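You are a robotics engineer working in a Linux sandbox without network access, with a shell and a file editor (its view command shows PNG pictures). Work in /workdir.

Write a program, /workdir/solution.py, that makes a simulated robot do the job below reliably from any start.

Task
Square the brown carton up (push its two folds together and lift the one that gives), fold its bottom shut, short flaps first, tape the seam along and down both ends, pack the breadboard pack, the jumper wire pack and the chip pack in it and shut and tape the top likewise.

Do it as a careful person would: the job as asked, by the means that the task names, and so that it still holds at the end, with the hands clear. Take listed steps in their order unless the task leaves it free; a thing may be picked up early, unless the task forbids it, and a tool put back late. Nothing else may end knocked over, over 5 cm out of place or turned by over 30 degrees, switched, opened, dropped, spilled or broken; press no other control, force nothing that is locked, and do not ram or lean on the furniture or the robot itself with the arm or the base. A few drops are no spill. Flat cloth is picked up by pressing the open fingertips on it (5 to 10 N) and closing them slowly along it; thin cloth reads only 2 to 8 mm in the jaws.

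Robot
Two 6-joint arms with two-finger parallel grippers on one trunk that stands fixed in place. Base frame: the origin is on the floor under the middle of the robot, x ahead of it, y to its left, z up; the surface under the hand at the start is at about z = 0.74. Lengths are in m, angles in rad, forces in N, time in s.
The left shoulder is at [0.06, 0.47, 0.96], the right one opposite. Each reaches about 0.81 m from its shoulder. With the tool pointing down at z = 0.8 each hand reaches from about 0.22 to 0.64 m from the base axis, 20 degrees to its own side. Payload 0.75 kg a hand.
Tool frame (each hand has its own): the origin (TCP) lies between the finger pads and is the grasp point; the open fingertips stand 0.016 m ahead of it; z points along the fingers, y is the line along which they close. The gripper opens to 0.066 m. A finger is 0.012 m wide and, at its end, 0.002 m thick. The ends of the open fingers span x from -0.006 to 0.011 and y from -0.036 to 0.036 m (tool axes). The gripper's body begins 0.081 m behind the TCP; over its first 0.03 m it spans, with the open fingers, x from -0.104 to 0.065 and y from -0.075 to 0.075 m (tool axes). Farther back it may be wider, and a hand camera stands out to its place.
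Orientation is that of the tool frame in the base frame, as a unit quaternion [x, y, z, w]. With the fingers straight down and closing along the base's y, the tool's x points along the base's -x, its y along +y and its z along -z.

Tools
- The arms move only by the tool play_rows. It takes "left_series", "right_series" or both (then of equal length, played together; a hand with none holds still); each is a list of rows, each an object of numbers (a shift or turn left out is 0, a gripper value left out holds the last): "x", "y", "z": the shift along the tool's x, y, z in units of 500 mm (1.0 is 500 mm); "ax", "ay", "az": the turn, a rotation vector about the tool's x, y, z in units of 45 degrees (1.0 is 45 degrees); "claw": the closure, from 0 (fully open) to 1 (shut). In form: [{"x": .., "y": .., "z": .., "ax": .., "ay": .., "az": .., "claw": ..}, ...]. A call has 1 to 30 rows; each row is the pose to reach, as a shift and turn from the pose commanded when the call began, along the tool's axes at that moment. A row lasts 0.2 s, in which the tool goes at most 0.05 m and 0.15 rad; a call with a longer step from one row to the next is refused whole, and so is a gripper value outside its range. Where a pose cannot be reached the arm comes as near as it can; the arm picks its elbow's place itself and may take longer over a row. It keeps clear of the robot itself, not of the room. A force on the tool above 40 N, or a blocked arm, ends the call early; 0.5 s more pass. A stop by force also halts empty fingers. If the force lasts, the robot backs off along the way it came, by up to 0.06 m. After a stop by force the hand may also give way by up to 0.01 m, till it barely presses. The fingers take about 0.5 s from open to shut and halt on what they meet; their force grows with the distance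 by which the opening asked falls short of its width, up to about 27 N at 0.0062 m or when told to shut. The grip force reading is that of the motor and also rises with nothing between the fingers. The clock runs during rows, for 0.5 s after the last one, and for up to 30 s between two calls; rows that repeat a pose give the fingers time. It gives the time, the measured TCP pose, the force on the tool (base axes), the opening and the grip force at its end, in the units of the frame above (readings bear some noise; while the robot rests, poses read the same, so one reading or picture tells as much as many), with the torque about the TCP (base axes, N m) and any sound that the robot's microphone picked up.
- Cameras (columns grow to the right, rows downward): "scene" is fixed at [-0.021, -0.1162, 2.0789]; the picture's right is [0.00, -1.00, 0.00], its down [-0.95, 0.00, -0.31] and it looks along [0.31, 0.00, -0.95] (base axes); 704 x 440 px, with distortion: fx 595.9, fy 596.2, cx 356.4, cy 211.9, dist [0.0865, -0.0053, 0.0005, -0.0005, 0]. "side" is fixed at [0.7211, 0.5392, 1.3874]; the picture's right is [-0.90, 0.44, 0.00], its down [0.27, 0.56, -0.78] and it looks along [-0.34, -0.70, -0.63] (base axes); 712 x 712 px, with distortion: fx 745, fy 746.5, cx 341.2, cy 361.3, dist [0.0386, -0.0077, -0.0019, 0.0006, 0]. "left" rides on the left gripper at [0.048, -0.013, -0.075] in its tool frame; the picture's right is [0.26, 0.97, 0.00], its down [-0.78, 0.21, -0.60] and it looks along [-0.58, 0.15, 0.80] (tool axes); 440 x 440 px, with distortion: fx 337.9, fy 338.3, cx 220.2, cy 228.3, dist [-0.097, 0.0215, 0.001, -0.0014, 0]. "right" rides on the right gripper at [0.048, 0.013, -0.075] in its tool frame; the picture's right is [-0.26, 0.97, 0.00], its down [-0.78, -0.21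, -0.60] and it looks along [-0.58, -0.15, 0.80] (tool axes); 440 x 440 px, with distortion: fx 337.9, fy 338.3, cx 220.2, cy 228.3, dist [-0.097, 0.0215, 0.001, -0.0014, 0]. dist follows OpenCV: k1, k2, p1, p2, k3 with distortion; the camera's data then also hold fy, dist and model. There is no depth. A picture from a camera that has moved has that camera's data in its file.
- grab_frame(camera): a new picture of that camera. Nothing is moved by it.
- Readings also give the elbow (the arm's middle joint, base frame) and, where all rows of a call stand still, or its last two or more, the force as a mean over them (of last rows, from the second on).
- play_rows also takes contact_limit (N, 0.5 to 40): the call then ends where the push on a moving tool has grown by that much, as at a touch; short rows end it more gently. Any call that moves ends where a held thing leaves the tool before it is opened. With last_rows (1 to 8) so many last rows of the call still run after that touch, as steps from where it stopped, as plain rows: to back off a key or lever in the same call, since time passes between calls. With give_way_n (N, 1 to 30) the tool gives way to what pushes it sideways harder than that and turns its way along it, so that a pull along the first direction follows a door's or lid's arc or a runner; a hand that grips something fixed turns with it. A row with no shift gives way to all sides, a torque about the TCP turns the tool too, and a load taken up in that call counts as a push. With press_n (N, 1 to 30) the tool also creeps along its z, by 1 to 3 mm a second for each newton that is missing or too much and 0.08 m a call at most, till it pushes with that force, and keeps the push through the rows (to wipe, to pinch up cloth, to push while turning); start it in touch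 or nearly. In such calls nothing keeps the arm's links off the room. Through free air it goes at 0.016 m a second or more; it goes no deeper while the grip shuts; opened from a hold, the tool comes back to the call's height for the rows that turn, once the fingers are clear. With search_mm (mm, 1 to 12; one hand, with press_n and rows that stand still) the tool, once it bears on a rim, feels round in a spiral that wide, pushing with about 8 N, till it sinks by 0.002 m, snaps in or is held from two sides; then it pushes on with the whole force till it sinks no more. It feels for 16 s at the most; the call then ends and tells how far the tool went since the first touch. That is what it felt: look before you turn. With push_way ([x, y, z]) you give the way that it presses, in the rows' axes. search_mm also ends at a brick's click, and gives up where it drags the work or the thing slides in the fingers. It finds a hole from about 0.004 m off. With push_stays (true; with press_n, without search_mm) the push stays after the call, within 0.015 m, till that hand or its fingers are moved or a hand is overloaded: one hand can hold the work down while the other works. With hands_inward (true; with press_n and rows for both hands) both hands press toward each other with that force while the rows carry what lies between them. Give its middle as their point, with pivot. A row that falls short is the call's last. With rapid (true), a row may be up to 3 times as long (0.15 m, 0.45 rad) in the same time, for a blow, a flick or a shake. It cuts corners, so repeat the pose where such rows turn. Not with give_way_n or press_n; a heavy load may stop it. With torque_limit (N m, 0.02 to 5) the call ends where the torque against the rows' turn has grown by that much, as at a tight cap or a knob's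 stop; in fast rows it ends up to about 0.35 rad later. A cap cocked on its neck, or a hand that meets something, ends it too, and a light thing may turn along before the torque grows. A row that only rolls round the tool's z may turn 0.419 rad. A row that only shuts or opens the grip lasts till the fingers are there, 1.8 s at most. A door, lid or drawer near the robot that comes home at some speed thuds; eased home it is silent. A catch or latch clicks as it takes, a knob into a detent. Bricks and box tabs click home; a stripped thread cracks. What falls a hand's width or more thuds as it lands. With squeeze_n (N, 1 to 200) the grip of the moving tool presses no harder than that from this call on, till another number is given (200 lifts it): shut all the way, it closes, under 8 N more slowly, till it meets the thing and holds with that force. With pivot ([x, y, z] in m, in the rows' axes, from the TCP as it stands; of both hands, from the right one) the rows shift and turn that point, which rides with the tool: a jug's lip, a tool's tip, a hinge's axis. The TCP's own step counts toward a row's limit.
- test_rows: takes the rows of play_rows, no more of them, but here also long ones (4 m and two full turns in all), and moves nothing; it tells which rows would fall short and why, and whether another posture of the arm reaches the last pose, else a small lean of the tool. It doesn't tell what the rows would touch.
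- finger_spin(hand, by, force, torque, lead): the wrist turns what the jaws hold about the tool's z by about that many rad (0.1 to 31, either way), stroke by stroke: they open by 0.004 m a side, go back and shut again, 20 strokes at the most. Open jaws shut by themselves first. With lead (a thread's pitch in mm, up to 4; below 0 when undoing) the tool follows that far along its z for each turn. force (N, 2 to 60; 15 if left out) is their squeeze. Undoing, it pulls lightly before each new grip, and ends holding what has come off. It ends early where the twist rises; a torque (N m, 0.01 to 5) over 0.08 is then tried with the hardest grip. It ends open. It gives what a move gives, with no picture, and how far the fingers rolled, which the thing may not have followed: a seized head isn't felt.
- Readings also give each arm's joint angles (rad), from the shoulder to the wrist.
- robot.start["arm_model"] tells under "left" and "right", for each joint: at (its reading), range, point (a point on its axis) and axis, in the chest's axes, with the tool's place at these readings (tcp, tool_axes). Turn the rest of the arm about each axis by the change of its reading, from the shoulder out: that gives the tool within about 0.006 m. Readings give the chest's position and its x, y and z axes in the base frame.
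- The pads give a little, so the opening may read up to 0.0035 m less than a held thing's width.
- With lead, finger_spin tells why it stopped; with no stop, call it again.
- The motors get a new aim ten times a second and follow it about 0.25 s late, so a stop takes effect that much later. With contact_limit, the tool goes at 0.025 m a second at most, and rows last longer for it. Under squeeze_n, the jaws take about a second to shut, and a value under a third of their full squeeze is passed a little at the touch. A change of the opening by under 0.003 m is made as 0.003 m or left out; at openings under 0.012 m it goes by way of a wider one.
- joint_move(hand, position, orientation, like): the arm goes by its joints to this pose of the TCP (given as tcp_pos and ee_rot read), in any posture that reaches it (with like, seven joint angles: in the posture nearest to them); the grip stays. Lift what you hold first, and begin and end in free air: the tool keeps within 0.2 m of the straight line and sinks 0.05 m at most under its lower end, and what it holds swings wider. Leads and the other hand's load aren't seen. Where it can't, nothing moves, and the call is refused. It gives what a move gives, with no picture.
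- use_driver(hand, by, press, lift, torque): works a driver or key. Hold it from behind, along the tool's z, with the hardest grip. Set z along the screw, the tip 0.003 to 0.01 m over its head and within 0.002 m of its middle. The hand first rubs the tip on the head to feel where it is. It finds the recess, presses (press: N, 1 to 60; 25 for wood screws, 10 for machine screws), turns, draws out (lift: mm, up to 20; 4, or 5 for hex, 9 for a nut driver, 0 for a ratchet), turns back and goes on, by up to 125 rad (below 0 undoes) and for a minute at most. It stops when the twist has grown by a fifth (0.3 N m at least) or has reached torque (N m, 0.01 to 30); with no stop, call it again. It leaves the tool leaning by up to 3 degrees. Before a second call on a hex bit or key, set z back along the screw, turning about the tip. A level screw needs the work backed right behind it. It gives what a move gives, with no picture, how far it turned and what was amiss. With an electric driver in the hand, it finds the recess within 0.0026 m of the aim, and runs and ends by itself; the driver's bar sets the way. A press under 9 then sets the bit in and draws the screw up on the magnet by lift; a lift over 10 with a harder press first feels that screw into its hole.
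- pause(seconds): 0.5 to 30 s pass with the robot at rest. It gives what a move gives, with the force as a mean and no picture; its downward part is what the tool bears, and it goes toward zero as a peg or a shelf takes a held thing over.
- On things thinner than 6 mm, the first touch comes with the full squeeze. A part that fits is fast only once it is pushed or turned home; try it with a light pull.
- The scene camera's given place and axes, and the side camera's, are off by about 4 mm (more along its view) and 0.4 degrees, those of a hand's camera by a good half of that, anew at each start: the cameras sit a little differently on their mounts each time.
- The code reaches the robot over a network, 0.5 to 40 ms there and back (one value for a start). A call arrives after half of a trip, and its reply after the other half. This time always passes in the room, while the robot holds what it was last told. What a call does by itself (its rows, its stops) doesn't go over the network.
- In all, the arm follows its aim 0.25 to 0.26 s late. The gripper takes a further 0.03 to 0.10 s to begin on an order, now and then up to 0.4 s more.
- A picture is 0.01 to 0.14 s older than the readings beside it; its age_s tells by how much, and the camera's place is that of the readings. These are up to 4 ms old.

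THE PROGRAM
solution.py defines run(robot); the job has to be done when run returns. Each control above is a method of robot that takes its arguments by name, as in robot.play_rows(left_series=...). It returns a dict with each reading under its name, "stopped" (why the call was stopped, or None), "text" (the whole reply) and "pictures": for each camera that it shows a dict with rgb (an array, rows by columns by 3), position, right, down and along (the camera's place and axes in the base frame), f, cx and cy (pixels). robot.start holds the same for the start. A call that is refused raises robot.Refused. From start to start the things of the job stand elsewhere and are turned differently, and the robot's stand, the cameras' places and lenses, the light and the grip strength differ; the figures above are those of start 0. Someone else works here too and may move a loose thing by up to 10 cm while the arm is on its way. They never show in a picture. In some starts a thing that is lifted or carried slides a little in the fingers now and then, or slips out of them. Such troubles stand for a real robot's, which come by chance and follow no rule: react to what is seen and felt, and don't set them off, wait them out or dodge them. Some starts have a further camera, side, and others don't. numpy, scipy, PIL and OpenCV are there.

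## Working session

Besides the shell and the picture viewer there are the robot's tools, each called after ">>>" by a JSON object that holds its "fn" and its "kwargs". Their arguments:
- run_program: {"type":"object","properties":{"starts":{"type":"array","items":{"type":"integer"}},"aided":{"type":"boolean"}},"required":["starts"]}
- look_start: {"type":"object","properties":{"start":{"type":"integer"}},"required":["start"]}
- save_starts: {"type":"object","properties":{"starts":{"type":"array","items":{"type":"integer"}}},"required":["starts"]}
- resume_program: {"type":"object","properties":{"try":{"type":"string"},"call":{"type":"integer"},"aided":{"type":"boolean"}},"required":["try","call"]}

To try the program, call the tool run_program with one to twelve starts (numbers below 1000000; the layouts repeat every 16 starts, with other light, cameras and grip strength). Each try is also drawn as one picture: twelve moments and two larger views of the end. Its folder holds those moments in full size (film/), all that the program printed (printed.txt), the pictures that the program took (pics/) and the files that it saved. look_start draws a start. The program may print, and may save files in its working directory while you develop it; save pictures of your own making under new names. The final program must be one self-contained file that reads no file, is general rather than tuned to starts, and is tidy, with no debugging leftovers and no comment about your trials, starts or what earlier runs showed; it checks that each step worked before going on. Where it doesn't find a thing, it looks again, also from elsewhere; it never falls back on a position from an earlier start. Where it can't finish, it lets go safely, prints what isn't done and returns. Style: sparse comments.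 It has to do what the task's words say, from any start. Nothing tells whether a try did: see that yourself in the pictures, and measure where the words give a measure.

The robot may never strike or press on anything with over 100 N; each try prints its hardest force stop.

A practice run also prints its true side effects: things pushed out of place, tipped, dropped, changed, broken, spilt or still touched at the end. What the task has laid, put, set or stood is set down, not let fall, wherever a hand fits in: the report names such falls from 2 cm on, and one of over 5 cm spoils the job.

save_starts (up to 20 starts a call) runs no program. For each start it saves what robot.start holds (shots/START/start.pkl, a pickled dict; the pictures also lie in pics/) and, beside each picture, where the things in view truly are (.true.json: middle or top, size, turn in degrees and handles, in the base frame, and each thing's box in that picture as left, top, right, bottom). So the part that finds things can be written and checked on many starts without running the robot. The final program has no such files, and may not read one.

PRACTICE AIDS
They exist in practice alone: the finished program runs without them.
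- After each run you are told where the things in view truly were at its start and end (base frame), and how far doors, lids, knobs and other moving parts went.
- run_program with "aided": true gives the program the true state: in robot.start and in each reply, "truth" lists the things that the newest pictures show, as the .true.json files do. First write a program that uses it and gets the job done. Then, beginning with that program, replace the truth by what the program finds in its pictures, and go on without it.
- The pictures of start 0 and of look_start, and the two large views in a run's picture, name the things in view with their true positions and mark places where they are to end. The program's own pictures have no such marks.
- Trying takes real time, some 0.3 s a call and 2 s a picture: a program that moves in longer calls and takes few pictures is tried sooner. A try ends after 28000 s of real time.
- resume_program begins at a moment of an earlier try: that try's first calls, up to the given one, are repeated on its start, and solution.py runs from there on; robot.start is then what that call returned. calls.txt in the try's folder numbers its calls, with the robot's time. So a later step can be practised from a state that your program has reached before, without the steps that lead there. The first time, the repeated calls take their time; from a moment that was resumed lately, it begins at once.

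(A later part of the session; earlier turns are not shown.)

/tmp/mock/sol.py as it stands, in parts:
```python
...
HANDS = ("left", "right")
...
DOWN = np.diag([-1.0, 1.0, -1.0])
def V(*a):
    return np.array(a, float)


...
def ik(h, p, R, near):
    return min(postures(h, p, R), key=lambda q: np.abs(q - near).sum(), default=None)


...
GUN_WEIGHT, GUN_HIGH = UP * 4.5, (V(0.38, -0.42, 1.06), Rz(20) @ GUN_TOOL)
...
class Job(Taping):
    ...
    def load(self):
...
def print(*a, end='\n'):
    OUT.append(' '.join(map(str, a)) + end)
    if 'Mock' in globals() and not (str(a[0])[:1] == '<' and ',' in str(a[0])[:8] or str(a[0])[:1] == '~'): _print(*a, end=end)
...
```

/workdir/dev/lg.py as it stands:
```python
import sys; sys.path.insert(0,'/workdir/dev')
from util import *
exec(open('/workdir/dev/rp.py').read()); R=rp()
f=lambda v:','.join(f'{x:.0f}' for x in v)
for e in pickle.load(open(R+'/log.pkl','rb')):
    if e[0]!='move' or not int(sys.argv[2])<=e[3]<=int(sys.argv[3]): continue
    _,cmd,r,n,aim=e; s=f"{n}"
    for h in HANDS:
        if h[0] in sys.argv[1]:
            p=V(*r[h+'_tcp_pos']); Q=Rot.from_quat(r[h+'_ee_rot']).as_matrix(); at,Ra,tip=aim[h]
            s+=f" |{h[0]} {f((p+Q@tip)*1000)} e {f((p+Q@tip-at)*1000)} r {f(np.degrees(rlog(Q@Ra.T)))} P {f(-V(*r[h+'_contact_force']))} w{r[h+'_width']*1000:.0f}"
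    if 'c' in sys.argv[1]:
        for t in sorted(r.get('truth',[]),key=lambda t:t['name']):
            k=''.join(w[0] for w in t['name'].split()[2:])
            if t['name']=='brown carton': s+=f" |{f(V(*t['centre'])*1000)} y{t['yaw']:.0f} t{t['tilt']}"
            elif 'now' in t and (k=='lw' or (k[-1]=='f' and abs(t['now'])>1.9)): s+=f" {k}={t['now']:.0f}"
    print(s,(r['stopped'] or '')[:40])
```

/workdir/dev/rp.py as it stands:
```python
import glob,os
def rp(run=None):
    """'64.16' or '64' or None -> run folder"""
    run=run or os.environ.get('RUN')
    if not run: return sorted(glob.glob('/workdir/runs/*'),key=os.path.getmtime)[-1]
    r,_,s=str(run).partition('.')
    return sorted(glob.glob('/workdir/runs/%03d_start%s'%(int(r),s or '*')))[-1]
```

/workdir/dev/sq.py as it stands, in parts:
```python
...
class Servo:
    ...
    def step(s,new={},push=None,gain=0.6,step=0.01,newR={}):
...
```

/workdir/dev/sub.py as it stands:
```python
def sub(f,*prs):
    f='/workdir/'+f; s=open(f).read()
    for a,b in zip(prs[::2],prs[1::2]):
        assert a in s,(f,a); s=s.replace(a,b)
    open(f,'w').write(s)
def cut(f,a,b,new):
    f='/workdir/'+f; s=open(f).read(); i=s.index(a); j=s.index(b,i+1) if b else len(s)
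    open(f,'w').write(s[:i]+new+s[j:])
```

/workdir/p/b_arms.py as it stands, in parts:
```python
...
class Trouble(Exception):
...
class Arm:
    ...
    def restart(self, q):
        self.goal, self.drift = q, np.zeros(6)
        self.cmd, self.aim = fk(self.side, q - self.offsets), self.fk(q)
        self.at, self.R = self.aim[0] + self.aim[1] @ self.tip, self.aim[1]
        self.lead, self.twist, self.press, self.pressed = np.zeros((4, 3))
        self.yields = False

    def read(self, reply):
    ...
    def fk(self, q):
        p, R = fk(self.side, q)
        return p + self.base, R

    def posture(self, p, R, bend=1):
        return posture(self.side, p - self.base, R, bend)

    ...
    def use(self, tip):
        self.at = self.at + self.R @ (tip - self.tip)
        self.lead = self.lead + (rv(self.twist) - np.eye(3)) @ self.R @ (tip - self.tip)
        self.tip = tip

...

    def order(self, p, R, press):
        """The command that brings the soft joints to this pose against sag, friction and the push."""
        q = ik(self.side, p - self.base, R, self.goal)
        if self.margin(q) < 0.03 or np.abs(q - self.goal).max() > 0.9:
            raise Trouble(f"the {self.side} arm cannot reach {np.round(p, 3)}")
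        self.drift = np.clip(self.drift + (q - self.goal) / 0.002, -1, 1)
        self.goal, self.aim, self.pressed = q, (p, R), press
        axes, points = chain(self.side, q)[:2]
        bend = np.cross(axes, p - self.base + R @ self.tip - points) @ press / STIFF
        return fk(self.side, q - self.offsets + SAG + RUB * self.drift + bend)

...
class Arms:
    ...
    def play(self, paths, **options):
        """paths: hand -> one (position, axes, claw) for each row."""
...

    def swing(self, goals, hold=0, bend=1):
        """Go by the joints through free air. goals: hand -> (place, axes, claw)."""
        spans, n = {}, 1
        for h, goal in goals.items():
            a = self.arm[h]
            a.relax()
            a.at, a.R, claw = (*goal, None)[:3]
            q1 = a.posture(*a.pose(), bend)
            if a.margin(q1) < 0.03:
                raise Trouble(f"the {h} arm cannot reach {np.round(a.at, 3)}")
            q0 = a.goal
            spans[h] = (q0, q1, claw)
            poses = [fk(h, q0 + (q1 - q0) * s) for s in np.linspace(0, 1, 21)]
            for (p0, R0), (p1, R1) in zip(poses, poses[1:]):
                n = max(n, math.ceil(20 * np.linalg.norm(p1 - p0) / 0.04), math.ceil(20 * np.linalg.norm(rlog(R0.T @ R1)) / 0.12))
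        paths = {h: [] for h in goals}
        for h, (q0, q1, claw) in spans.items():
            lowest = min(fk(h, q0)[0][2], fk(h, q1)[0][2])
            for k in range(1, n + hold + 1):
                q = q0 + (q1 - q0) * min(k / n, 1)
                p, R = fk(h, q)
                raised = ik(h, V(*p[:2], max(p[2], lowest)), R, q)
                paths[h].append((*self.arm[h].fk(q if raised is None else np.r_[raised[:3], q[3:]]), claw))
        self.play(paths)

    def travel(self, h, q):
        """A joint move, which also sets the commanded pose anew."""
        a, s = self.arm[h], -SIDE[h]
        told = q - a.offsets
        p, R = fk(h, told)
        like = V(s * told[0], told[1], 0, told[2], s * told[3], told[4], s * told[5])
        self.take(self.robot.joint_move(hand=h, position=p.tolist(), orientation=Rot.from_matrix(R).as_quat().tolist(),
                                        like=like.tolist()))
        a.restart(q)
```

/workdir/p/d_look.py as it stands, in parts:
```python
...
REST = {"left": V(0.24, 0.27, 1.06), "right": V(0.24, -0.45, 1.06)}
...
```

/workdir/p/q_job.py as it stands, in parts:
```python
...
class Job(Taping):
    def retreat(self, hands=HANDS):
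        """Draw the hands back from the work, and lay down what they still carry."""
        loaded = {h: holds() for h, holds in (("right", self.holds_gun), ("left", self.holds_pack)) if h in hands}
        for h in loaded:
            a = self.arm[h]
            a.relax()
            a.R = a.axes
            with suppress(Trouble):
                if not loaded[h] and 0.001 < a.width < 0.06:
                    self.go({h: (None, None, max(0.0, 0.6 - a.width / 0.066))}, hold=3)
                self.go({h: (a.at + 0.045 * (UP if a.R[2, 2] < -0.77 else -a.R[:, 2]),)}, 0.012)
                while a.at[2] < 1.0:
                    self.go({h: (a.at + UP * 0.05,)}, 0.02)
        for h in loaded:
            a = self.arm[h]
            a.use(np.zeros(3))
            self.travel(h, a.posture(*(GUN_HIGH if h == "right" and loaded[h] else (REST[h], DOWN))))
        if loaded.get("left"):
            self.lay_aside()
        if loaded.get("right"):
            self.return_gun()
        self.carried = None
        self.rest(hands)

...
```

View /workdir/runs/072_start23/film/11_539s.png

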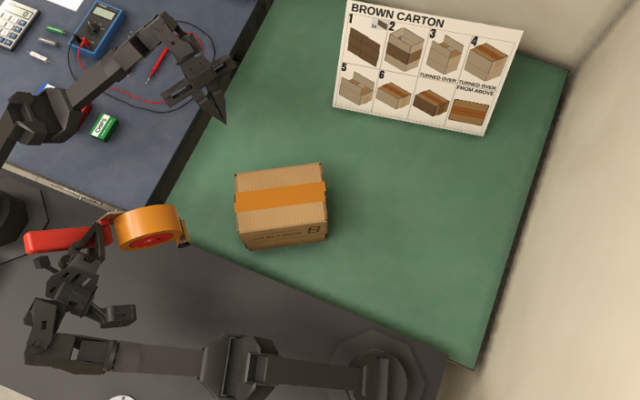

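```bash
cd /workdir; cat dev/sub.py; sed -n 1,60p dev/mock.py | cut -c1-200
```

```text
def sub(f,*prs):
    f='/workdir/'+f; s=open(f).read()
    for a,b in zip(prs[::2],prs[1::2]):
        assert a in s,(f,a); s=s.replace(a,b)
    open(f,'w').write(s)
def cut(f,a,b,new):
    f='/workdir/'+f; s=open(f).read(); i=s.index(a); j=s.index(b,i+1) if b else len(s)
    open(f,'w').write(s[:i]+new+s[j:])
# dry run of p/*.py + experiment on a kinematic mock: python3 dev/mock.py dev/x.py START[,START..] [v]
import sys,os,io,contextlib,traceback,pickle,json,glob,time
from scipy.optimize import least_squares
SRC=''.join(open(f).read() for f in sorted(glob.glob('/workdir/p/*.py')))+'RESUME=None\n'+open(sys.argv[1]).read()
os.makedirs('/tmp/mock',exist_ok=True); open('/tmp/mock/sol.py','w').write(SRC); exec(compile(SRC,'/tmp/mock/sol.py','exec')); os.chdir('/tmp/mock')
class Refused(Exception): pass
def col(kind,g=110): x,y=TINT[kind]*(1.3 if kind in('red','blue','green') else 1); return (g*math.exp(x),g,g*math.exp(y))
GUNPTS=np.vstack([[V(0.054*cos(a),0.054*sin(a),z) for a in range(0,360,20) for z in (-.025,.025)],[V(0.108+0.0125*cos(a),-0.0575+0.0125*sin(a),z) for a in range(0,360,45) for z in(-.028,.028)],block(V
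class Mock:
    Refused=Refused
    def __init__(s,n):
        s.start=pickle.load(open(f'/workdir/shots/{n%16}/start.pkl','rb')); s.r={k:v for k,v in s.start.items() if k!='pictures'}; T={}
        for f in glob.glob(f'/workdir/shots/{n%16}/pics/*.true.json'): T.update({t['name']:t for t in json.load(open(f))['things']})
        g=T.get('red tape gun'); G=Rz(g['yaw'] if g else 35 if n%16==3 else 10); t=T['brown carton']
        s.obj={k:[V(*T[k]['centre']),Rz(T[k]['yaw'])] for k in PACKS}
        s.obj['gun']=[V(*g['centre'])+G@V(.0367,.0113,0) if g else V(.545,-.395,.769) if n%16==3 else V(.45,-.455,.769),G]
        s.lie(*t['centre'][:2],t['yaw']+90,2.2); s.flaps=dict(bottom=(0,)*4,top=(0,)*4)
        s.lay=n%16; s.edge=0.17 if n%16 in(1,2,13) else 0.22; rng=np.random.default_rng(n)
        s.off={h:np.r_[0,0,0,rng.choice([-1,1],3)*0.1] for h in HANDS}; s.held={}; s.P={}; s.warn={}; s.stage=''; s.calls=0; s.pics=0; s.J=None
        s.r.update(stopped=None,text='',truth=[])
        for h in HANDS: s.P[h]=fk(h,joints_of(s.r,h))
    def lie(s,x,y,yaw,shear): W=Rz(yaw); s.shear=shear; s.obj['box']=[V(x,y,TABLE+BOARD)+W@V(0,-cos(shear),sin(shear))*SHORT/2,W]
    def low(s,k,v,lim):
        if v<lim: k=s.stage+getattr(s,'sfx','')+':'+k; s.warn[k]=min(s.warn.get(k,(9,0)),(v,s.J.robot.n+1))
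    def true(s,h): return s.J.arm[h].fk(joints_of(s.r,h)+s.J.arm[h].offsets)
    def set(s,h,p,R,like=None):
        q0=joints_of(s.r,h); q=ik(h,p,R,q0 if like is None else like); assert margin(q)>0,(h,p,q); g=-SIDE[h]
        if like is None: s.low(h[0]+'sing',abs(q[4])+getattr(s,'swing',0),0.17); s.low(h[0]+'jump',-np.abs(q-q0).max(),-0.45)
        s.P[h]=(p,R); s.r[h+'_tcp_pos']=list(p); s.r[h+'_ee_rot']=list(Rot.from_matrix(R).as_quat()); s.r[h+'_joint angles']=[g*q[0],q[1],0,q[2],g*q[3],q[4],g*q[5]]
        p,R=s.true(h); s.low(h[0]+'lim',s.J.arm[h].margin(q+s.J.arm[h].offsets),0.06); s.low(h[0]+'lean',-np.linalg.norm(rlog(s.J.arm[h].aim[1].T@s.J.arm[h].R))*0.0573,-0.003)
        if h in s.held: k,a,b=s.held[h]; s.obj[k]=[p+R@a,R@b]
    def cloud(s,h):
        p,R=s.true(h); H=HAND_POINTS.copy(); f=np.arange(len(H))<112; H[f,1]-=np.sign(H[f,1])*(0.066-s.r[h+'_width'])/2; P=p+H@R.T
        el,wr=chain(h,joints_of(s.r,h))[1][2:4]; P=np.vstack([P]+[el+(wr-el)*t+CUBE*0.05 for t in np.linspace(0,1,7)])
        P=np.vstack([P,p+(V(0.012,0,-0.19)+CUBE*(0.1,0.07,0.06))@R.T])
        if s.held.get(h,[0])[0]=='gun': P=np.vstack([P,s.obj['gun'][0]+GUNPTS@s.obj['gun'][1].T])
        return P
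    def check(s):
        e=getattr(s.J,'carton',None); s.sfx='2' if e and (e.end=='top') else ''
        C={h:s.cloud(h) for h in HANDS}; s.low('hands',KDTree(C['left']).query(C['right'])[0].min(),0.015)
        for h,P in C.items():
            x,y,z=P.T; k=h[0]; body=P[112:len(HAND_POINTS)+56]
            s.low(k+'table',body[:,2].min()-TABLE,0.004); s.low(k+'wall',y.min()+0.02+[.63,.644,.67,.638,.628,.632,.63,.686,.642,.632,.624,.62,.63,.676,.638,.68][s.lay],0.01)
            s.low(k+'bench',np.maximum(s.edge+0.05-y,z-BENCH).min(),0.001); s.low(k+'platform',np.maximum(x-0.19,z-0.835).min(),0.01)
            s.low(k+'leaflet',np.max([0.57-x,z-0.745-(x-0.57)*1.2,z-0.88,y-0.12,-0.42-y,x*0+(s.stage=="clear_table")],0).min(),0.0)
            for name,(c,R) in s.obj.items():
                if name in PACKS and s.held.get(h,[0])[0]!=name: s.low(k+name[:4],-(PACKS[name][1]/2-np.abs((P-c)@R)).min(1).max(),0.002)
            if 'right' not in s.held or s.held['right'][0]!='gun':
                l=(P-s.obj['gun'][0])@s.obj['gun'][1]; s.low(k+'gun',np.maximum(np.hypot(l[:,0],l[:,1])-0.055,l[:,2]-0.029).min(),0.005)
            c,W=s.obj['box']; parts=carton(c,W,s.shear,**s.flaps); d=9
            for b in parts:
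                ax=np.array([b[4]-b[0],b[2]-b[0],b[1]-b[0]]); n=np.linalg.norm(ax,axis=1); d=min(d,(np.abs((body-b.mean(0))@(ax.T/n))-n/2).max(1).min())
            s.low(k+'box',d,0.003)
    def claw(s,h,c):
        w=0.066*(1-c); p,R=s.true(h)
        if h not in s.held:
            for k,(m,A) in s.obj.items():
                wide,at=(PACKS[k][1][1],m) if k in PACKS else (0.022,m+A@V(-0.0837,-0.0258,0)) if k=='gun' else (9,m+1)
                if np.linalg.norm(at-p)<0.03 and w<wide<=s.r[h+'_width']: s.held[h]=(k,R.T@(m-p),R.T@A); s.r[h+'_width']=wide; return
        elif w>s.r[h+'_width']:
```

```bash
cd /workdir && cat p/m_job.py; RUN=72.24 python3 dev/lg.py lc 490 503
```

```text
# Squaring the carton up and turning it

ENDS = LONG / 2 + BOARD
FLAT_AT = V(0.34, -0.045, TABLE)
TURN_AT, LOAD_AT = V(0.37, -0.08), V(0.34, 0.01, 0)
FOLD_AT, NEAR_AT = V(0.355, -0.1, 35), V(0.38, -0.11, 30)
RIM = {"bottom": 0.912, "top": 0.8425}
FOLDS = ((0, 0, 0, 0), (0, 70, 0, 70), (90, 90, 90, 90), (35, 80, 35, 80), (35, 75, 0, 75), (0, 0, 0, 70), (0, 70, 0, 0))


class Tube:
    """The carton lying on its front wall, whose middle is c."""
    end, flaps = "side", ()

    def __init__(self, x, y, yaw, shear=2.2):
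        self.c, self.yaw, self.shear, self.W = V(x, y, TABLE), yaw, shear, Rz(yaw)

    def model(self):
        return lying(*self.c[:2], self.yaw, self.shear)


class Box:
    """The standing carton: the middle c of its upper rim, u along the seam and v across it.
    Flap angles go far, right, near, left."""

    def __init__(self, end, x, y, yaw, shear=90, *flaps):
        self.end, self.c, self.yaw, self.shear, self.flaps = end, V(x, y, RIM[end]), yaw, shear, flaps or (0,) * 4
        self.W = Rz(yaw)
        self.v, self.u = self.W[:, 0], self.W[:, 1]

    def at(self, u, v, z):
        return self.c + self.W @ V(v, u, z)

    def holds(self, points, room=0.0):
        """Which points lie within its walls and under its rim."""
        v, u, z = ((points - self.c) @ self.W).T
        return (np.abs(v) < SHORT / 2 + room) & (np.abs(u) < LONG / 2 + room) & (z < room)

    def toward(self, other, part):
        x, y, _ = self.c + (other.c - self.c) * part
        return Box(self.end, x, y, self.yaw + (other.yaw - self.yaw) * part)

    def model(self):
        lower = (90 * (self.end == "top"),) * 4
        return {"card": carton(self.c - UP * HIGH / 2, self.W @ Ry(-90), self.shear, lower, self.flaps)}

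    def tape_in(self, views):
        """The share of the strip that shows, along the seam and down both ends."""

        def shows(view, spot, out):
            pixels = view.pixels(spot + np.outer((0, -0.045, 0.045), self.v))
            middle, *beside = ndimage.map_coordinates(view.tint[..., 1], pixels.T[::-1], order=1)
            return unit(view.p - spot) @ out > 0.3 and middle < min(-0.75, min(beside) - 0.2)

        pieces = [(self.at(u, 0, 0.002), UP) for u in np.linspace(-0.09, 0.09, 8)]
        pieces += [(self.at(side * ENDS, 0, z), side * self.u) for side in (-1, 1) for z in (-0.011, -0.028)]
        return np.mean([any(shows(view, *piece) for view in views) for piece in pieces])


class Turning(Packing):
    def examine(self, middle, yaw, ends, hands=HANDS):
        """The carton as it is. ends: which of its side, bottom and top may be up."""
        W = Rz(yaw)
        views = self.around(V(*middle, 0.88), W[:, 1], hands)
        seen = sightings(views, {"card": block(V(*middle, 0.84), W, 0.2)[None]}, 0.1)
        errors = lambda carton: misfit(views, seen, carton.model())
        guesses = [(partial(Box, end), V(*middle, yaw, 88, *flaps), V(0.02, 0.02, 8, 5, 12, 12, 12, 12))
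                   for end in ends if end != "side" for flaps in FOLDS]
        guesses += [(Tube, V(*middle + W[:2, 1] * cos(shear) * SHORT / 2, yaw, shear), V(0.02, 0.02, 8, 15))
                    for shear in (2, 30, 60, 84) if "side" in ends]
        fits = [kind(*solve(lambda x: errors(kind(*x)), start, doubt, (25, 12, 6, 3, 2, 1, 1))) for kind, start, doubt in guesses]
        if "top" in ends and "bottom" in ends:
            # Shut and upside down, it has the same outline as upright and open; the tape tells them apart.
            fits = [fit for fit in fits if fit.end == "bottom" and fit.tape_in(views) > 0.5] or [fit for fit in fits if fit.end == "top"]
        card, other = ([(k, "card", view.ideal(np.argwhere((view.mask("card") | view.mask("roll")) == wanted)[::97, ::-1]))
                        for k, view in enumerate(views)] for wanted in (True, False))

        def cost(fit):
            """Where the views don't tell, the flaps count as folded."""
            left_out, taken_in = misfit(views, card, fit.model()) > 3, misfit(views, other, fit.model()) < -3
            return np.minimum(np.abs(errors(fit)), 6).sum() + 6 * left_out.sum() + 3 * taken_in.sum() - 0.3 * sum(fit.flaps)

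        carton = min(fits, key=cost); DBG(fits, cost, errors)
        if (np.abs(errors(carton)) < 3).sum() < 50 + 0.55 * len(errors(carton)):
            raise Trouble("the carton does not stand as it should")
        carton.tape = 0 if carton.end == "side" else carton.tape_in(views)
        return carton

    def find_carton(self, ends):
        return self.examine(*self.search("carton", self.spot_card), ends)

    def place_flat(self):
        """Draw the flat carton to where both hands can work on it."""
        for _ in range(5):
            flat = Tube(*self.search("flat carton", self.spot_flat))
            if np.abs(flat.c - FLAT_AT).max() < 0.012 and abs(flat.yaw) < 3:
                return flat
            grips = {"left": V(0, 0.06, 0.0085), "right": V(0, -0.16, 0.012)}
            self.drag({h: (flat.c + flat.W @ grip, FLAT_AT + grip) for h, grip in grips.items()})
        raise Trouble("the flat carton does not slide")

    def pinch_folds(self, flat):
        L, R, O, W = self.left, self.right, flat.c, flat.W
        ey = W[:, 1]
        L.use(V(0, -0.002, 0.012))
        R.use(V(0, -0.033, 0.012))
        self.swing({"left": (O + 0.118 * ey + 0.07 * UP, W @ leaning("left", 34), 1),
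                    "right": (O - 0.258 * ey + 0.07 * UP, W @ leaning("right", 33), 0)})
        self.unmoved(flat)
        self.steer({h: (a.at - 0.053 * UP,) for h, a in self.arm.items()})
        self.steer({h: () for h in HANDS})
        floor = self.feel(HANDS)
        if any(place is None for place in floor.values()):
            raise Trouble("the fingertips did not find the table")
        self.floor = {h: floor[h][2] for h in HANDS}
        for h, rise in (("left", 0.0025), ("right", 0.008)):
            a = self.arm[h]
            a.at = V(*a.at[:2], floor[h][2] + rise)
        self.go({h: () for h in HANDS})
        for _ in range(2):
            self.steer({h: () for h in HANDS})
        for _ in range(5):
            self.steer({"left": (L.at - ey * 0.0038,), "right": (R.at + ey * 0.0034,)})
        for _ in range(15):
            if R.push @ ey > 7:
                break
            force = ey * max(R.push @ ey + 2.5, 1)
            self.steer({"left": (), "right": (R.at + ey * 0.001,)}, {"right": force}, {"left": -force})

    def pop(self, W):
        """Push the folds together and lift the right one till the carton gives."""
        L, R = self.left, self.right
        ey = W[:, 1]
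        span, force = np.linalg.norm(R.pos - L.pos), 12.5
        L.at = V(*L.pos[:2], L.at[2])
        for _ in range(25):
            way = unit(L.at - R.pos)
            high = R.at[2] > self.floor["right"] + 0.069
            force += high
            rise = 0.007 * np.cross(W[:, 0], way) * (R.push @ way > 9 and not high)
            self.steer({"left": (), "right": (R.at + rise,)}, {"right": way * force}, {"left": -ey * max(R.push @ ey, 0)})
            if span - np.linalg.norm(R.pos - L.pos) > 0.008 or force > 19:
                break
        R.relax()

    def square(self):
        flat = self.place_flat()
        L, R, W = self.left, self.right, flat.W
        ey = W[:, 1]
        self.pinch_folds(flat)
        hinge = V(*R.pos[:2], self.floor["right"] + 0.005) + ey * SHORT
        arc = lambda angle: hinge + SHORT * (UP * sin(angle) - ey * cos(angle))
        self.pop(W)
        for angle in (40, 50, 60, 70, 80, 88, 94):
            self.steer({"left": (), "right": (arc(angle), W @ leaning("right", min(33, 60 - 0.55 * angle)))},
                       brace={"right": unit(L.at - arc(angle)) * 5, "left": -ey * 4}, step=0.008)
        down = {"right": -UP * 12}
        R.rebase()
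        self.steer({"right": (None, W @ leaning("right", -1))}, down, step=0.008, by_force=False)
        R.use(V(0, 0.033, 0.014))
        self.steer({"right": (None, W @ leaning("right", -9))}, down, step=0.008, by_force=False)
        L.relax()
        self.go({"left": (L.at + ey * 0.02 + UP * 0.01,)}, 0.01)
        self.go({"left": [(L.at + ey * 0.05 + UP * 0.05,), (L.at + ey * 0.12 + UP * 0.2,)]})
        top = R.at
        hinge = hinge + top - arc(94)
        for angle in (104, 114, 124, 133):
            self.steer({"right": (arc(angle),)}, {"right": -UP * min(12, 40 - angle / 4)}, step=0.008, by_force=False)
        R.relax()
        self.go({"right": [(arc(angle) + UP * (133 - angle) / 2500,) for angle in range(123, 82, -10)]}, 0.012)
        self.go({"right": (R.at + UP * 0.08,)})
        self.rest()

    def clasp_pose(self, h, W, roll, tilt):
        inward = -SIDE[h] * Y
        z = inward * cos(tilt) - UP * sin(tilt)
        return W @ Ry(roll) @ frame(z, np.cross(z, -(UP * cos(tilt) + inward * sin(tilt))))

    def clasp(self, carton, c, roll, tilt):
        """Take the carton between the fingertips of both hands, by its end walls."""
        W, u = carton.W, carton.W[:, 1]
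        for a in self.arm.values():
            a.use(V(0, 0, 0.014))
        self.swing({h: (c + SIDE[h] * u * (ENDS + 0.06) + UP * 0.12, self.clasp_pose(h, W, roll, tilt), 0.25) for h in HANDS})
        self.unmoved(carton)
        self.steer({h: (c + SIDE[h] * u * (ENDS + 0.03),) for h in HANDS}, step=0.03)
        self.steer({h: (c + SIDE[h] * u * (ENDS + 0.012),) for h in HANDS})
        self.steer({h: (c + SIDE[h] * u * ENDS,) for h in HANDS}, step=0.006)
        for force in (3, 5, 7):
            self.carry([(c, W, roll, tilt)], 0.006, force)

    def carry(self, way, step=0.02, force=7.0):
        """way: the poses of the point between the hands. The hands are aimed at the walls where they are."""
        L, R = self.left, self.right
        u, onward = unit(L.at - R.at), way[-1][1][:, 1]
        wide = (L.pos - R.pos) @ u / 2 - ENDS
        if wide < -0.006:
            raise Trouble("the carton is not between the hands")
        shift = np.clip((L.lead + R.lead + 0.7 * (L.at - L.pos + R.at - R.pos)) @ u / 2, -0.015, 0.015)
        for h, a in self.arm.items():
            a.lead, a.yields = a.lead - u * (a.lead @ u), False
            a.at, keep = a.at + u * ((a.pos - a.at) @ u), a.at
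            a.trim()
            a.at, a.press = keep, -SIDE[h] * onward * force
            a.lead = rv(np.cross(u, onward)) @ (a.lead + u * (shift + SIDE[h] * wide))
        self.go({h: [(c + SIDE[h] * W[:, 1] * ENDS, self.clasp_pose(h, W, roll, tilt)) for c, W, roll, tilt in way] for h in HANDS}, step)

    def unclasp(self):
        u = unit(self.left.at - self.right.at)
        for a in self.arm.values():
            a.relax()
        self.go({h: (a.at + SIDE[h] * u * 0.012,) for h, a in self.arm.items()}, 0.004)
        self.go({h: [(a.at + SIDE[h] * u * 0.025,), (a.at + SIDE[h] * u * 0.03 + UP * 0.12, rv(np.cross(UP, u) * -0.4 * SIDE[h]) @ a.R)] for h, a in self.arm.items()})
        self.rest()

    def stand(self, tube):
        """Take up the lying tube and stand it on its top flaps."""
        W, level, aside = tube.W, np.eye(3), 0.028
        grip = tube.c + W @ V(-aside, -(SHORT / 2 + aside) / tan(tube.shear), BOARD + SHORT / 2 + aside)
        high, down = V(*TURN_AT, 0.935), V(*TURN_AT, RIM["bottom"] - HIGH / 2 + aside)
        self.clasp(tube, grip, 90, 0)
        self.carry([(grip + UP * 0.03, W, 90, 0)])
        self.carry([(high, level, 90, 0)])
        for roll in range(105, 181, 15):
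            self.carry([(high, level, roll, (90 - roll) / 7.5)], 0.012)
        self.carry([(down + UP * 0.01, level, 180, -12)], 0.01)
        self.carry([(down - UP * 0.002, level, 180, -12)], 0.005)
        self.unclasp()

    def slide(self, box, goal):
        """Shift and turn the standing carton on the table."""
        self.clasp(box, box.at(0, 0, -0.035), 0, 58)
        for step in (box.toward(goal, part) for part in (0.25, 0.5, 0.75, 1)):
            self.carry([(step.at(0, 0, -0.034), step.W, 0, 58)], 0.012)
        self.unclasp()

    def flip(self, box):
        """Turn the carton over onto its taped bottom."""
        level, below = np.eye(3), 0.034
        grip, high = box.at(0, 0, -below), V(*TURN_AT, 0.915)
        down = V(*TURN_AT, RIM["top"] - HIGH + below)
        self.clasp(box, grip, 195, -15)
        self.carry([(grip + UP * 0.02, box.W, 195, -15)])
        self.carry([(high, level, 195, -15)])
        for roll in range(180, 14, -15):
            self.carry([(high, level, roll, (105 - roll) / 6)], 0.012)
        self.carry([(V(*TURN_AT, 0.84), level, 15, 20)], 0.012)
        self.carry([(down + UP * 0.01, level, 15, 30)], 0.01)
        self.carry([(down - UP * 0.002, level, 15, 32)], 0.005)
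        self.unclasp()
490 |l 294,-93,912 e 4,14,-5 r 3,2,0 P 1,2,-25 w66 |286,-154,861 y-58 t90 bbf=89 btf=5 fbf=90 ftf=-4 lbf=90 lw=87 rbf=90 
491 |l 294,-93,912 e 4,14,-5 r 2,2,1 P 1,2,-21 w66 |286,-154,861 y-58 t90 bbf=90 btf=5 fbf=90 ftf=-4 lbf=90 lw=87 rbf=90 
492 |l 294,-93,912 e 4,14,-5 r 2,2,1 P 1,-0,-25 w66 |286,-154,861 y-58 t90 bbf=90 btf=5 fbf=90 ftf=-4 lbf=90 lw=87 rbf=90 
493 |l 270,-30,912 e 11,21,-29 r 4,3,2 P -2,4,-3 w66 |274,-132,861 y-62 t90 bbf=90 btf=4 fbf=90 ftf=-2 lbf=90 lw=87 rbf=90 
494 |l 369,-37,922 e 8,17,-25 r 2,2,-0 P 4,-4,1 w0 |278,-127,861 y-65 t90 bbf=90 btf=4 fbf=90 ftf=-2 lbf=90 lw=87 rbf=90 
495 |l 369,-40,921 e 8,15,-2 r -1,2,-0 P -1,-3,-11 w0 |277,-128,861 y-65 t90 bbf=90 btf=3 fbf=90 lbf=90 lw=87 rbf=90 
496 |l 370,-41,922 e 8,14,5 r -2,2,0 P -1,1,-1 w0 |277,-128,861 y-66 t90 bbf=90 btf=2 fbf=90 lbf=90 lw=87 rbf=90 stopped in row 2 (left hand): the force 
497 |l 369,-41,922 e 0,4,11 r -3,1,-1 P -1,0,-2 w0 |277,-128,861 y-66 t90 bbf=90 fbf=90 lbf=90 lw=87 rbf=90 
498 |l 369,-41,922 e 0,4,11 r -3,1,-1 P -1,0,-2 w0 |277,-128,861 y-66 t90 bbf=90 fbf=90 lbf=90 lw=87 rbf=90 
499 |l 389,-14,958 e 3,3,15 r -3,1,-0 P -1,3,1 w0 |277,-128,861 y-66 t90 bbf=90 fbf=90 lbf=90 lw=87 rbf=90 
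500 |l 387,-12,1009 e 1,5,15 r -3,1,-1 P -1,2,0 w0 |277,-128,861 y-66 t90 bbf=90 fbf=90 lbf=90 lw=87 rbf=90 
501 |l 385,-11,1066 e -0,7,23 r -3,-0,-1 P 4,-3,1 w0 |277,-128,861 y-66 t90 bbf=90 fbf=90 lbf=90 lw=87 rbf=90 
502 |l 385,-11,1066 e -0,7,23 r -3,-0,-2 P 4,-3,2 w0 |277,-128,861 y-66 t90 bbf=90 fbf=90 lbf=90 lw=87 rbf=90 
503 |l 234,272,1056 e -153,286,-6 r 51,28,112 P -2,2,0 w0 |277,-128,861 y-66 t90 bbf=90 fbf=90 lbf=90 lw=87 rbf=90 
```

```bash
cd /workdir && RUN=72.24 python3 dev/lg.py l 325 330; RUN=72.24 python3 dev/lg.py l 349 366; python3 - <<'EOF'
import pickle,glob
for R in sorted(glob.glob('/workdir/runs/0[5-7]*')):
    try: L=pickle.load(open(R+'/log.pkl','rb'))
    except Exception as e: continue
    for e in L:
        if e[0]=='move' and 'out of reach' in e[2].get('text',''): print(R[-11:],e[3],[l for l in e[2]['text'].split('\n') if 'reach' in l or 'command' in l], e[2]['stopped'])
EOF
```

```text
325 |l 291,-99,911 e 1,8,-5 r 0,2,0 P 1,2,-21 w65 
326 |l 291,-99,911 e 1,8,-5 r 0,2,0 P 2,-1,-22 w65 
327 |l 290,-100,915 e 0,7,-2 r -0,2,0 P 1,-2,-7 w66 stopped in row 9 (right hand): the held 
328 |l 290,-100,916 e 3,9,2 r -0,2,1 P 2,-2,-6 w66 
329 |l 290,-100,916 e 3,9,2 r -0,2,1 P 1,-2,-6 w66 
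330 |l 290,-100,917 e 3,9,3 r -0,2,1 P 2,-2,-6 w66 
349 |l 292,-98,911 e 2,9,-5 r 1,2,1 P 5,-8,-26 w66 
350 |l 292,-98,911 e 2,9,-5 r 1,2,1 P 6,-9,-26 w66 
351 |l 292,-98,911 e 2,9,-5 r 1,2,1 P 6,-8,-26 w66 
352 |l 292,-98,911 e 3,9,1 r 0,2,1 P 6,-9,-26 w66 
353 |l 292,-99,911 e 3,9,1 r -0,2,1 P 5,-8,-26 w66 
354 |l 292,-99,911 e 3,9,1 r -0,2,1 P 6,-8,-26 w66 
355 |l 292,-99,911 e 3,9,1 r -0,2,1 P 5,-8,-26 w66 
356 |l 292,-99,911 e 3,9,1 r -0,2,1 P 6,-8,-26 w66 
357 |l 292,-99,911 e 4,9,1 r -0,2,1 P 5,-7,-26 w66 
358 |l 292,-99,911 e 4,9,1 r -0,2,1 P 5,-7,-26 w66 
359 |l 292,-99,911 e 4,9,1 r -0,2,1 P 6,-7,-26 w66 
360 |l 292,-99,911 e 4,9,1 r -0,2,1 P 5,-6,-26 w66 
361 |l 292,-99,911 e 4,9,1 r -0,2,1 P 4,-6,-26 w66 
362 |l 292,-99,911 e 4,9,1 r -0,2,1 P 5,-7,-26 w66 
363 |l 292,-99,911 e 4,9,1 r -0,2,1 P 4,-7,-26 w66 
364 |l 292,-99,911 e 4,9,1 r -0,2,1 P 6,-6,-26 w66 
365 |l 295,-97,911 e 5,10,-6 r 1,2,1 P 2,2,-33 w66 
366 |l 295,-97,911 e 5,10,-6 r 1,2,1 P -1,5,-32 w66 
067_start16 324 ["right hand out of reach, approached as far as the arm can: row 5 (row 5: the arm would meet the robot's body; short by 0.003 m and 0.0 rad)"] None
067_start16 325 ["right hand out of reach, approached as far as the arm can: row 3 (row 3: the arm would meet the robot's body; short by 0.006 m and 0.0 rad)"] None
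068_start16 431 ["right hand out of reach, approached as far as the arm can: row 1 (row 1: the arm would meet the robot's body; short by 0.005 m and 0.0 rad)"] None
068_start16 432 ["right hand out of reach, approached as far as the arm can: row 1 (row 1: the arm would meet the robot's body; short by 0.004 m and 0.0 rad)"] None
068_start16 433 ["right hand out of reach, approached as far as the arm can: row 1 (row 1: the arm would meet the robot's body; short by 0.005 m and 0.0 rad)"] None
068_start16 434 ["right hand out of reach, approached as far as the arm can: row 1 (row 1: the arm would meet the robot's body; short by 0.005 m and 0.0 rad)"] None
068_start16 435 ["right hand out of reach, approached as far as the arm can: row 1 (row 1: the arm would meet the robot's body; short by 0.006 m and 0.0 rad)"] None
069_start16 951 ["right hand out of reach, approached as far as the arm can: row 1 (row 1: the arm can't take that pose from this posture; short by 0.0 m and 0.07 rad)"] None
072_start21 1251 ["right hand out of reach, approached as far as the arm can: row 6 (row 6: the arm can't take that pose from this posture; short by 0.013 m and 0.035 rad)"] None
072_start24 351 ["right hand out of reach, approached as far as the arm can: row 3 (row 3: the arm can't take that pose from this posture; short by 0.023 m and 0.052 rad)"] None
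072_start24 352 ["right hand out of reach, approached as far as the arm can: row 1 (row 1: the arm can't take that pose from this posture; short by 0.02 m and 0.035 rad)"] None
072_start26 322 ["right hand out of reach, approached as far as the arm can: row 3 (row 3: the arm can't take that pose from this posture; short by 0.008 m and 0.035 rad)"] None
```

```bash
cd /workdir && cp -r p dev/p_ctx11
python3 - <<'EOF'
exec(open('dev/sub.py').read())
sub('p/b_arms.py','''                for a in self.arm.values():
                    a.restart(a.q)
                raise Trouble(f"a move''','''                for h in HANDS if self.reply["stopped"] else paths:
                    self.arm[h].restart(self.arm[h].q)
                raise Trouble(f"a move''')
cut('p/b_arms.py','''        paths = {h: [] for h in goals}
        for h, (q0, q1, claw) in spans''','''    def travel''','''        self.play({h: [(*self.arm[h].fk(q), claw) for q in self.arm[h].sweep(q0, q1, n)] for h, (q0, q1, claw) in spans.items()})

''')
sub('p/b_arms.py','def swing(self, goals, hold=0, bend=1):','def swing(self, goals, bend=1):',
'''    def order(self, p, R, press):''','''    def sweep(self, q0, q1, n):
        """Postures from q0 to q1 in which the tool doesn't dip; the wrist skips its straight position in one step."""
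        lowest, straight, way = min(fk(self.side, q)[0][2] for q in (q0, q1)), self.offsets[4], [q0]
        for q in np.linspace(q0, q1, n + 1)[1:]:
            p, R = fk(self.side, q)
            raised = ik(self.side, V(*p[:2], max(p[2], lowest)), R, q)
            q = q if raised is None else np.r_[raised[:3], q[3:]]
            bent = np.copysign(0.065, q[4] - straight)
            q[4] = straight + max(q[4] - straight, bent, key=abs)
            if bent * (way[-1][4] - straight) < 0:
                way += [np.r_[way[-1][:4], straight + side * bent, way[-1][5]] for side in (-1, 1)]
            way.append(q)
        return way[1:]

    def order(self, p, R, press):''')
sub('p/q_job.py','''        for h in loaded:
            a = self.arm[h]
            a.use(np.zeros(3))
            self.travel(h, a.posture(*(GUN_HIGH if h == "right" and loaded[h] else (REST[h], DOWN))))
''','''        for h in reversed(loaded):
            a, pose = self.arm[h], GUN_HIGH if h == "right" and loaded[h] else (REST[h], DOWN)
            a.use(np.zeros(3))
            try:
                self.travel(h, a.posture(*pose))
            except self.robot.Refused:
                self.swing({h: pose})
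                self.travel(h, a.posture(*pose))
''')
EOF
grep -n "swing(.*hold" p/*.py; cat p/d_look.py
```

```text
p/d_look.py:72:        self.swing({h: (*self.arm[h].fk(q), 0)}, hold=2)
p/d_look.py:82:        self.swing(goals, hold=2)
p/e_packs.py:79:            self.swing({"left": (p + R @ HOVER, R, 0)}, hold=1)


# Looking for things, and learning the errors of the arms and cameras

REST = {"left": V(0.24, 0.27, 1.06), "right": V(0.24, -0.45, 1.06)}
EYE = V(0.048, 0, -0.075)
SIGHT = unit(V(-0.42, 0, 0.91))
SURVEY = {"left": (V(0.3, 0.1, TABLE), V(0.5, 0.1, TABLE), V(0.4, -0.1, TABLE), V(0.36, 0.42, BENCH)),
          "right": (V(0.4, -0.48, TABLE), V(0.3, -0.3, TABLE), V(0.45, -0.2, TABLE))}
ON_TABLE, ON_BENCH = np.abs(GRID[..., 1] + 0.04) < 0.28, (GRID[..., 1] > 0.22) & (GRID[..., 0] < 0.53)
ARM_DOUBT = np.r_[0.02, 0.007, 0.01, 0.06, 0.06, 0.06, [0.003] * 3, [0.004] * 3, [0.002] * 3]


def tour(postures, start, n):
    """n postures that differ much from each other, in a short order."""
    apart = lambda a, b: np.linalg.norm((a - b) * (2, 2, 2, 1, 1, 0.7))
    chosen, way = postures[:1], [start]
    while len(chosen) < min(n, len(postures)):
        chosen.append(max(postures, key=lambda q: min(apart(q, other) for other in chosen)))
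    while chosen:
        way.append(chosen.pop(int(np.argmin([apart(q, way[-1]) for q in chosen]))))
    return way[1:]


class Seeing(Arms):
    def __init__(self, robot):
        super().__init__(robot)
        self.errors = {"left": np.zeros(15), "right": np.zeros(15), "scene": np.zeros(6)}
        self.cast = {}

    def rest(self, hands=HANDS):
        for h in hands:
            self.arm[h].use(np.zeros(3))
        self.swing({h: (REST[h], DOWN, 0) for h in hands})

    def raw(self, camera):
        view = View(self.robot.grab_frame(camera=camera)["pictures"][camera], self.cast.get(camera, 0.0))
        self.cast[camera] = view.cast
        return camera, view, joints_of(self.reply, camera) if camera in HANDS else None

    @staticmethod
    def base_shift(h, errors):
        """The readings are nearly right with the arm straight ahead."""
        ahead = posture(h, V(0.4, SHOULDER[h][1], 0.85), DOWN)
        return errors[6:9] + fk(h, ahead)[0] - fk(h, ahead + errors[:6])[0]

    def corrected(self, camera, view, q, errors):
        """errors of a hand: joint offsets, base shift, camera turn, camera shift; else turn and shift."""
        if q is None:
            return view.moved(rv(errors[:3]), errors[3:])
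        (p0, R0), (p1, R1) = fk(camera, q), fk(camera, q + errors[:6])
        place = p1 + self.base_shift(camera, errors) + R1 @ (R0.T @ (view.p - p0) + errors[12:])
        return view.moved(R1 @ rv(errors[9:12]) @ R0.T, place - view.p)

    def look(self, camera="scene"):
        return self.corrected(*self.raw(camera), self.errors[camera])

    def vantages(self, h, target, distances=(0.3,)):
        """Postures, in free air, from which the hand's camera sees the target; the upright ones first."""
        a, found = self.arm[h], []
        for tilt, pitch, spin, far in product((10, 25, 40, 55), (0, -20, 20), (0, 40, -40, 80, -80, 120, -120), distances):
            R = Rx(-SIDE[h] * tilt) @ Ry(pitch) @ Rz(-SIDE[h] * spin) @ DOWN
            p = target - R @ (EYE + SIGHT * far)
            q, wrist = a.posture(p, R), p - R[:, 2] * HAND
            if (a.margin(q) > 0.25 and q[4] > 0.35 and abs(q[3]) < 1.7 and 0.2 < p[0] < 0.52 and p[2] > 0.87
                    and min(p[1], wrist[1]) > -0.52 and (R @ SIGHT)[2] < -0.6):
                found.append(q)
        return found

    def peer(self, h, q):
        self.arm[h].use(np.zeros(3))
        self.swing({h: (*self.arm[h].fk(q), 0)}, hold=2)

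    def around(self, middle, u, hands=HANDS):
        """Views of the carton from its ends and from above."""
        goals = {}
        for h in hands:
            a, target = self.arm[h], middle + SIDE[h] * u * 0.03
            poses = [a.fk(q) for q in self.vantages(h, target, (0.33,))]
            goals[h] = (*max(poses, key=lambda pose: -pose[1] @ SIGHT @ (SIDE[h] * u + UP), default=(REST[h], DOWN)), 0)
            a.use(np.zeros(3))
        self.swing(goals, hold=2)
        views = [self.look(h) for h in hands]
        self.rest(hands)
        return views + [self.look()]

    def unmoved(self, carton):
        """A last look before the hands touch the carton."""
        view = self.look()
        gaps = np.abs(misfit([view], sightings([view], carton.model(), 0.11), carton.model()))
        if (gaps > 4).sum() > 30 + 0.25 * len(gaps):
            raise Trouble("the carton has been moved")

    def search(self, what, spot, hands=HANDS):
        """spot(view) finds the thing or gives None. Looks from above first, then with the hands."""
        found = spot(self.look())
        for h in hands:
            if found is not None:
                break
            for target in SURVEY[h]:
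                for q in self.vantages(h, target)[:found is None]:
                    self.peer(h, q)
                    found = spot(self.look(h))
                    found = spot(self.look()) if found is None else found
            self.rest([h])
        if found is None:
            raise Unseen(f"the {what} is not to be seen")
        return found

    @staticmethod
    def spot_card(view):
        """The carton's rough place and turn, whichever way it stands."""
        for points in blobs(view.plan("card", 0.83) | view.plan("roll", 0.83), 3)[:1]:
            if len(points) > 3000:
                middle, _, angle = rectangle(points)
                return middle, wrapped(angle - 15, 90) + 15

    @staticmethod
    def spot_flat(view):
        for points in blobs(view.plan("card", TABLE + 0.01), 2)[:1]:
            middle, sides, angle = rectangle(points)
            if np.abs(sides - (0.34, 0.24)).max() < 0.05:
                yaw = wrapped(angle - 90)
                return fitted([view], lying, (*middle + Rz(yaw)[:2, 1] * SHORT / 2, yaw), (0.02, 0.02, 5))[0]

    @staticmethod
    def spot_gun(view):
        best, found, red = 0.7, None, GRID[view.plan("red", TABLE + 0.04)]
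        roll = view.plan("roll", TABLE + 0.05) & (GRID[..., 0] < 0.68)
        for side, points in ((side, points) for side, join in ((1, 2), (-1, 16)) for points in blobs(roll, join)[:3]):
            if len(points) > 450 + 250 * side:
                (x, y), _ = cv2.minEnclosingCircle(points[np.linalg.norm(points - np.median(points, 0), axis=1) < 0.07].astype(np.float32))
                covered = lambda yaw: (np.abs((red - (x, y)) @ Rz(yaw)[:2, :2] + (0.125, 0.026 * side)) < (0.06, 0.015)).all(1).sum()
                gun = Gun(x, y, max(range(-180, 180, 5), key=covered), side).refitted([view], 0.02)[0]
                shares = [view.traced(parts[0], view.outline(kind)) for kind, parts in gun.model().items()]
                if min(shares) > 0.2 and sum(shares) > best:
                    best, found = sum(shares), gun
        return found

    @staticmethod
    def spot_roll(view):
        """However the gun has come to rest: a point on the line of sight to its roll, that line, and the way to its handle."""
        z = TABLE + 0.06
        roll, red = view.plan("roll", z), view.plan("red", z) & (GRID[..., 1] < 0.1)
        bulk = ndimage.gaussian_filter((roll | red) * 1.0, 12) * (grown(red, 30) & grown(roll, 20))
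        if bulk.max() > 0.35:
            middle = V(*GRID[bulk == bulk.max()][0], z)
            return middle, unit(middle - view.p), unit(V(*GRID[red].mean(0), z) - middle)

    @staticmethod
    def spot_pack(name, view):
        kind, size = PACKS[name]
        best, found = 0.4, None
        for (ground, z, area), (join, gate) in product((("table", TABLE, ON_TABLE), ("bench", BENCH, ON_BENCH)), ((7, 0.03), (1, 0.012))):
            outline = view.outline(kind, ground)
            for points in blobs(view.plan(kind, z + size[2]) & area, join)[:4]:
                middle, sides, yaw = rectangle(points)
                for lie, start in product((size, size[[0, 2, 1]], size[[1, 2, 0]]), (yaw, yaw + 90)):
                    if len(points) < 60 or sides[0] > size[0] + 0.05 or best > (0.8 if lie is size else 0.6):
                        break
                    model = lambda x, y, turn: {kind: block(V(x, y, z + lie[2] / 2), Rz(turn), lie)[None]}
                    pose = fitted([view], model, (*middle, start), (0.015, 0.015, 20), gate, ground)[0]
                    (x, y, turn), _ = fitted([view], model, pose, (0.005, 0.005, 5), 0.005, ground)
                    corners = model(x, y, turn)[kind][0]
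                    score = view.traced(corners, outline) * (1 if lie is size else 0.8)
                    if score > best and view.fills(corners, kind):
                        best, found = score, Pack(name, V(x, y, z + lie[2] / 2), turn, lie)
        return found

    def calibrate(self):
        """Both hands look at the flat carton from many sides; what makes all views agree is the errors."""
        for _ in range(3):
            flat = self.search("flat carton", self.spot_flat)
            middle = V(*flat[:2], TABLE) - Rz(flat[2])[:, 1] * SHORT / 2
            shots = []
            for h in HANDS:
                for q in tour(self.vantages(h, middle + SIDE[h] * Y * 0.05, (0.23, 0.31)), self.arm[h].q, 9):
                    self.peer(h, q)
                    shots.append(self.raw(h))
                self.rest([h])
            shots.append(self.raw("scene"))
            again = self.spot_flat(self.corrected(*shots[-1], self.errors["scene"]))
            if again is None or np.abs((again - flat) / (0.004, 0.004, 1)).max() > 1:
                continue
            parts = lambda x: {"left": x[3:18], "right": x[18:33], "scene": x[33:]}
            views = lambda x: [self.corrected(*shot, parts(x)[shot[0]]) for shot in shots]
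            x, doubt = np.r_[flat, np.zeros(36)], np.r_[0.02, 0.02, 3, ARM_DOUBT, ARM_DOUBT, [0.007] * 3, [0.005] * 3]
            seen = sightings(views(x), lying(*flat), 0.06)
            x = solve(lambda x: misfit(views(x), seen, lying(*x[:3])), x, doubt, (40, 30, 20, 12, 6, 3, 2, 1, 1, 1))
            good = (np.abs(misfit(views(x), seen, lying(*x[:3]))) < 1.5).mean()
            if good > 0.7:
                self.errors = parts(x)
                for h, a in self.arm.items():
                    a.offsets, a.base = self.errors[h][:6], self.base_shift(h, self.errors[h])
                    a.read(self.reply)
                    self.travel(h, a.posture(REST[h], DOWN))
                return
        raise Trouble("the cameras do not agree on where the carton is")
```

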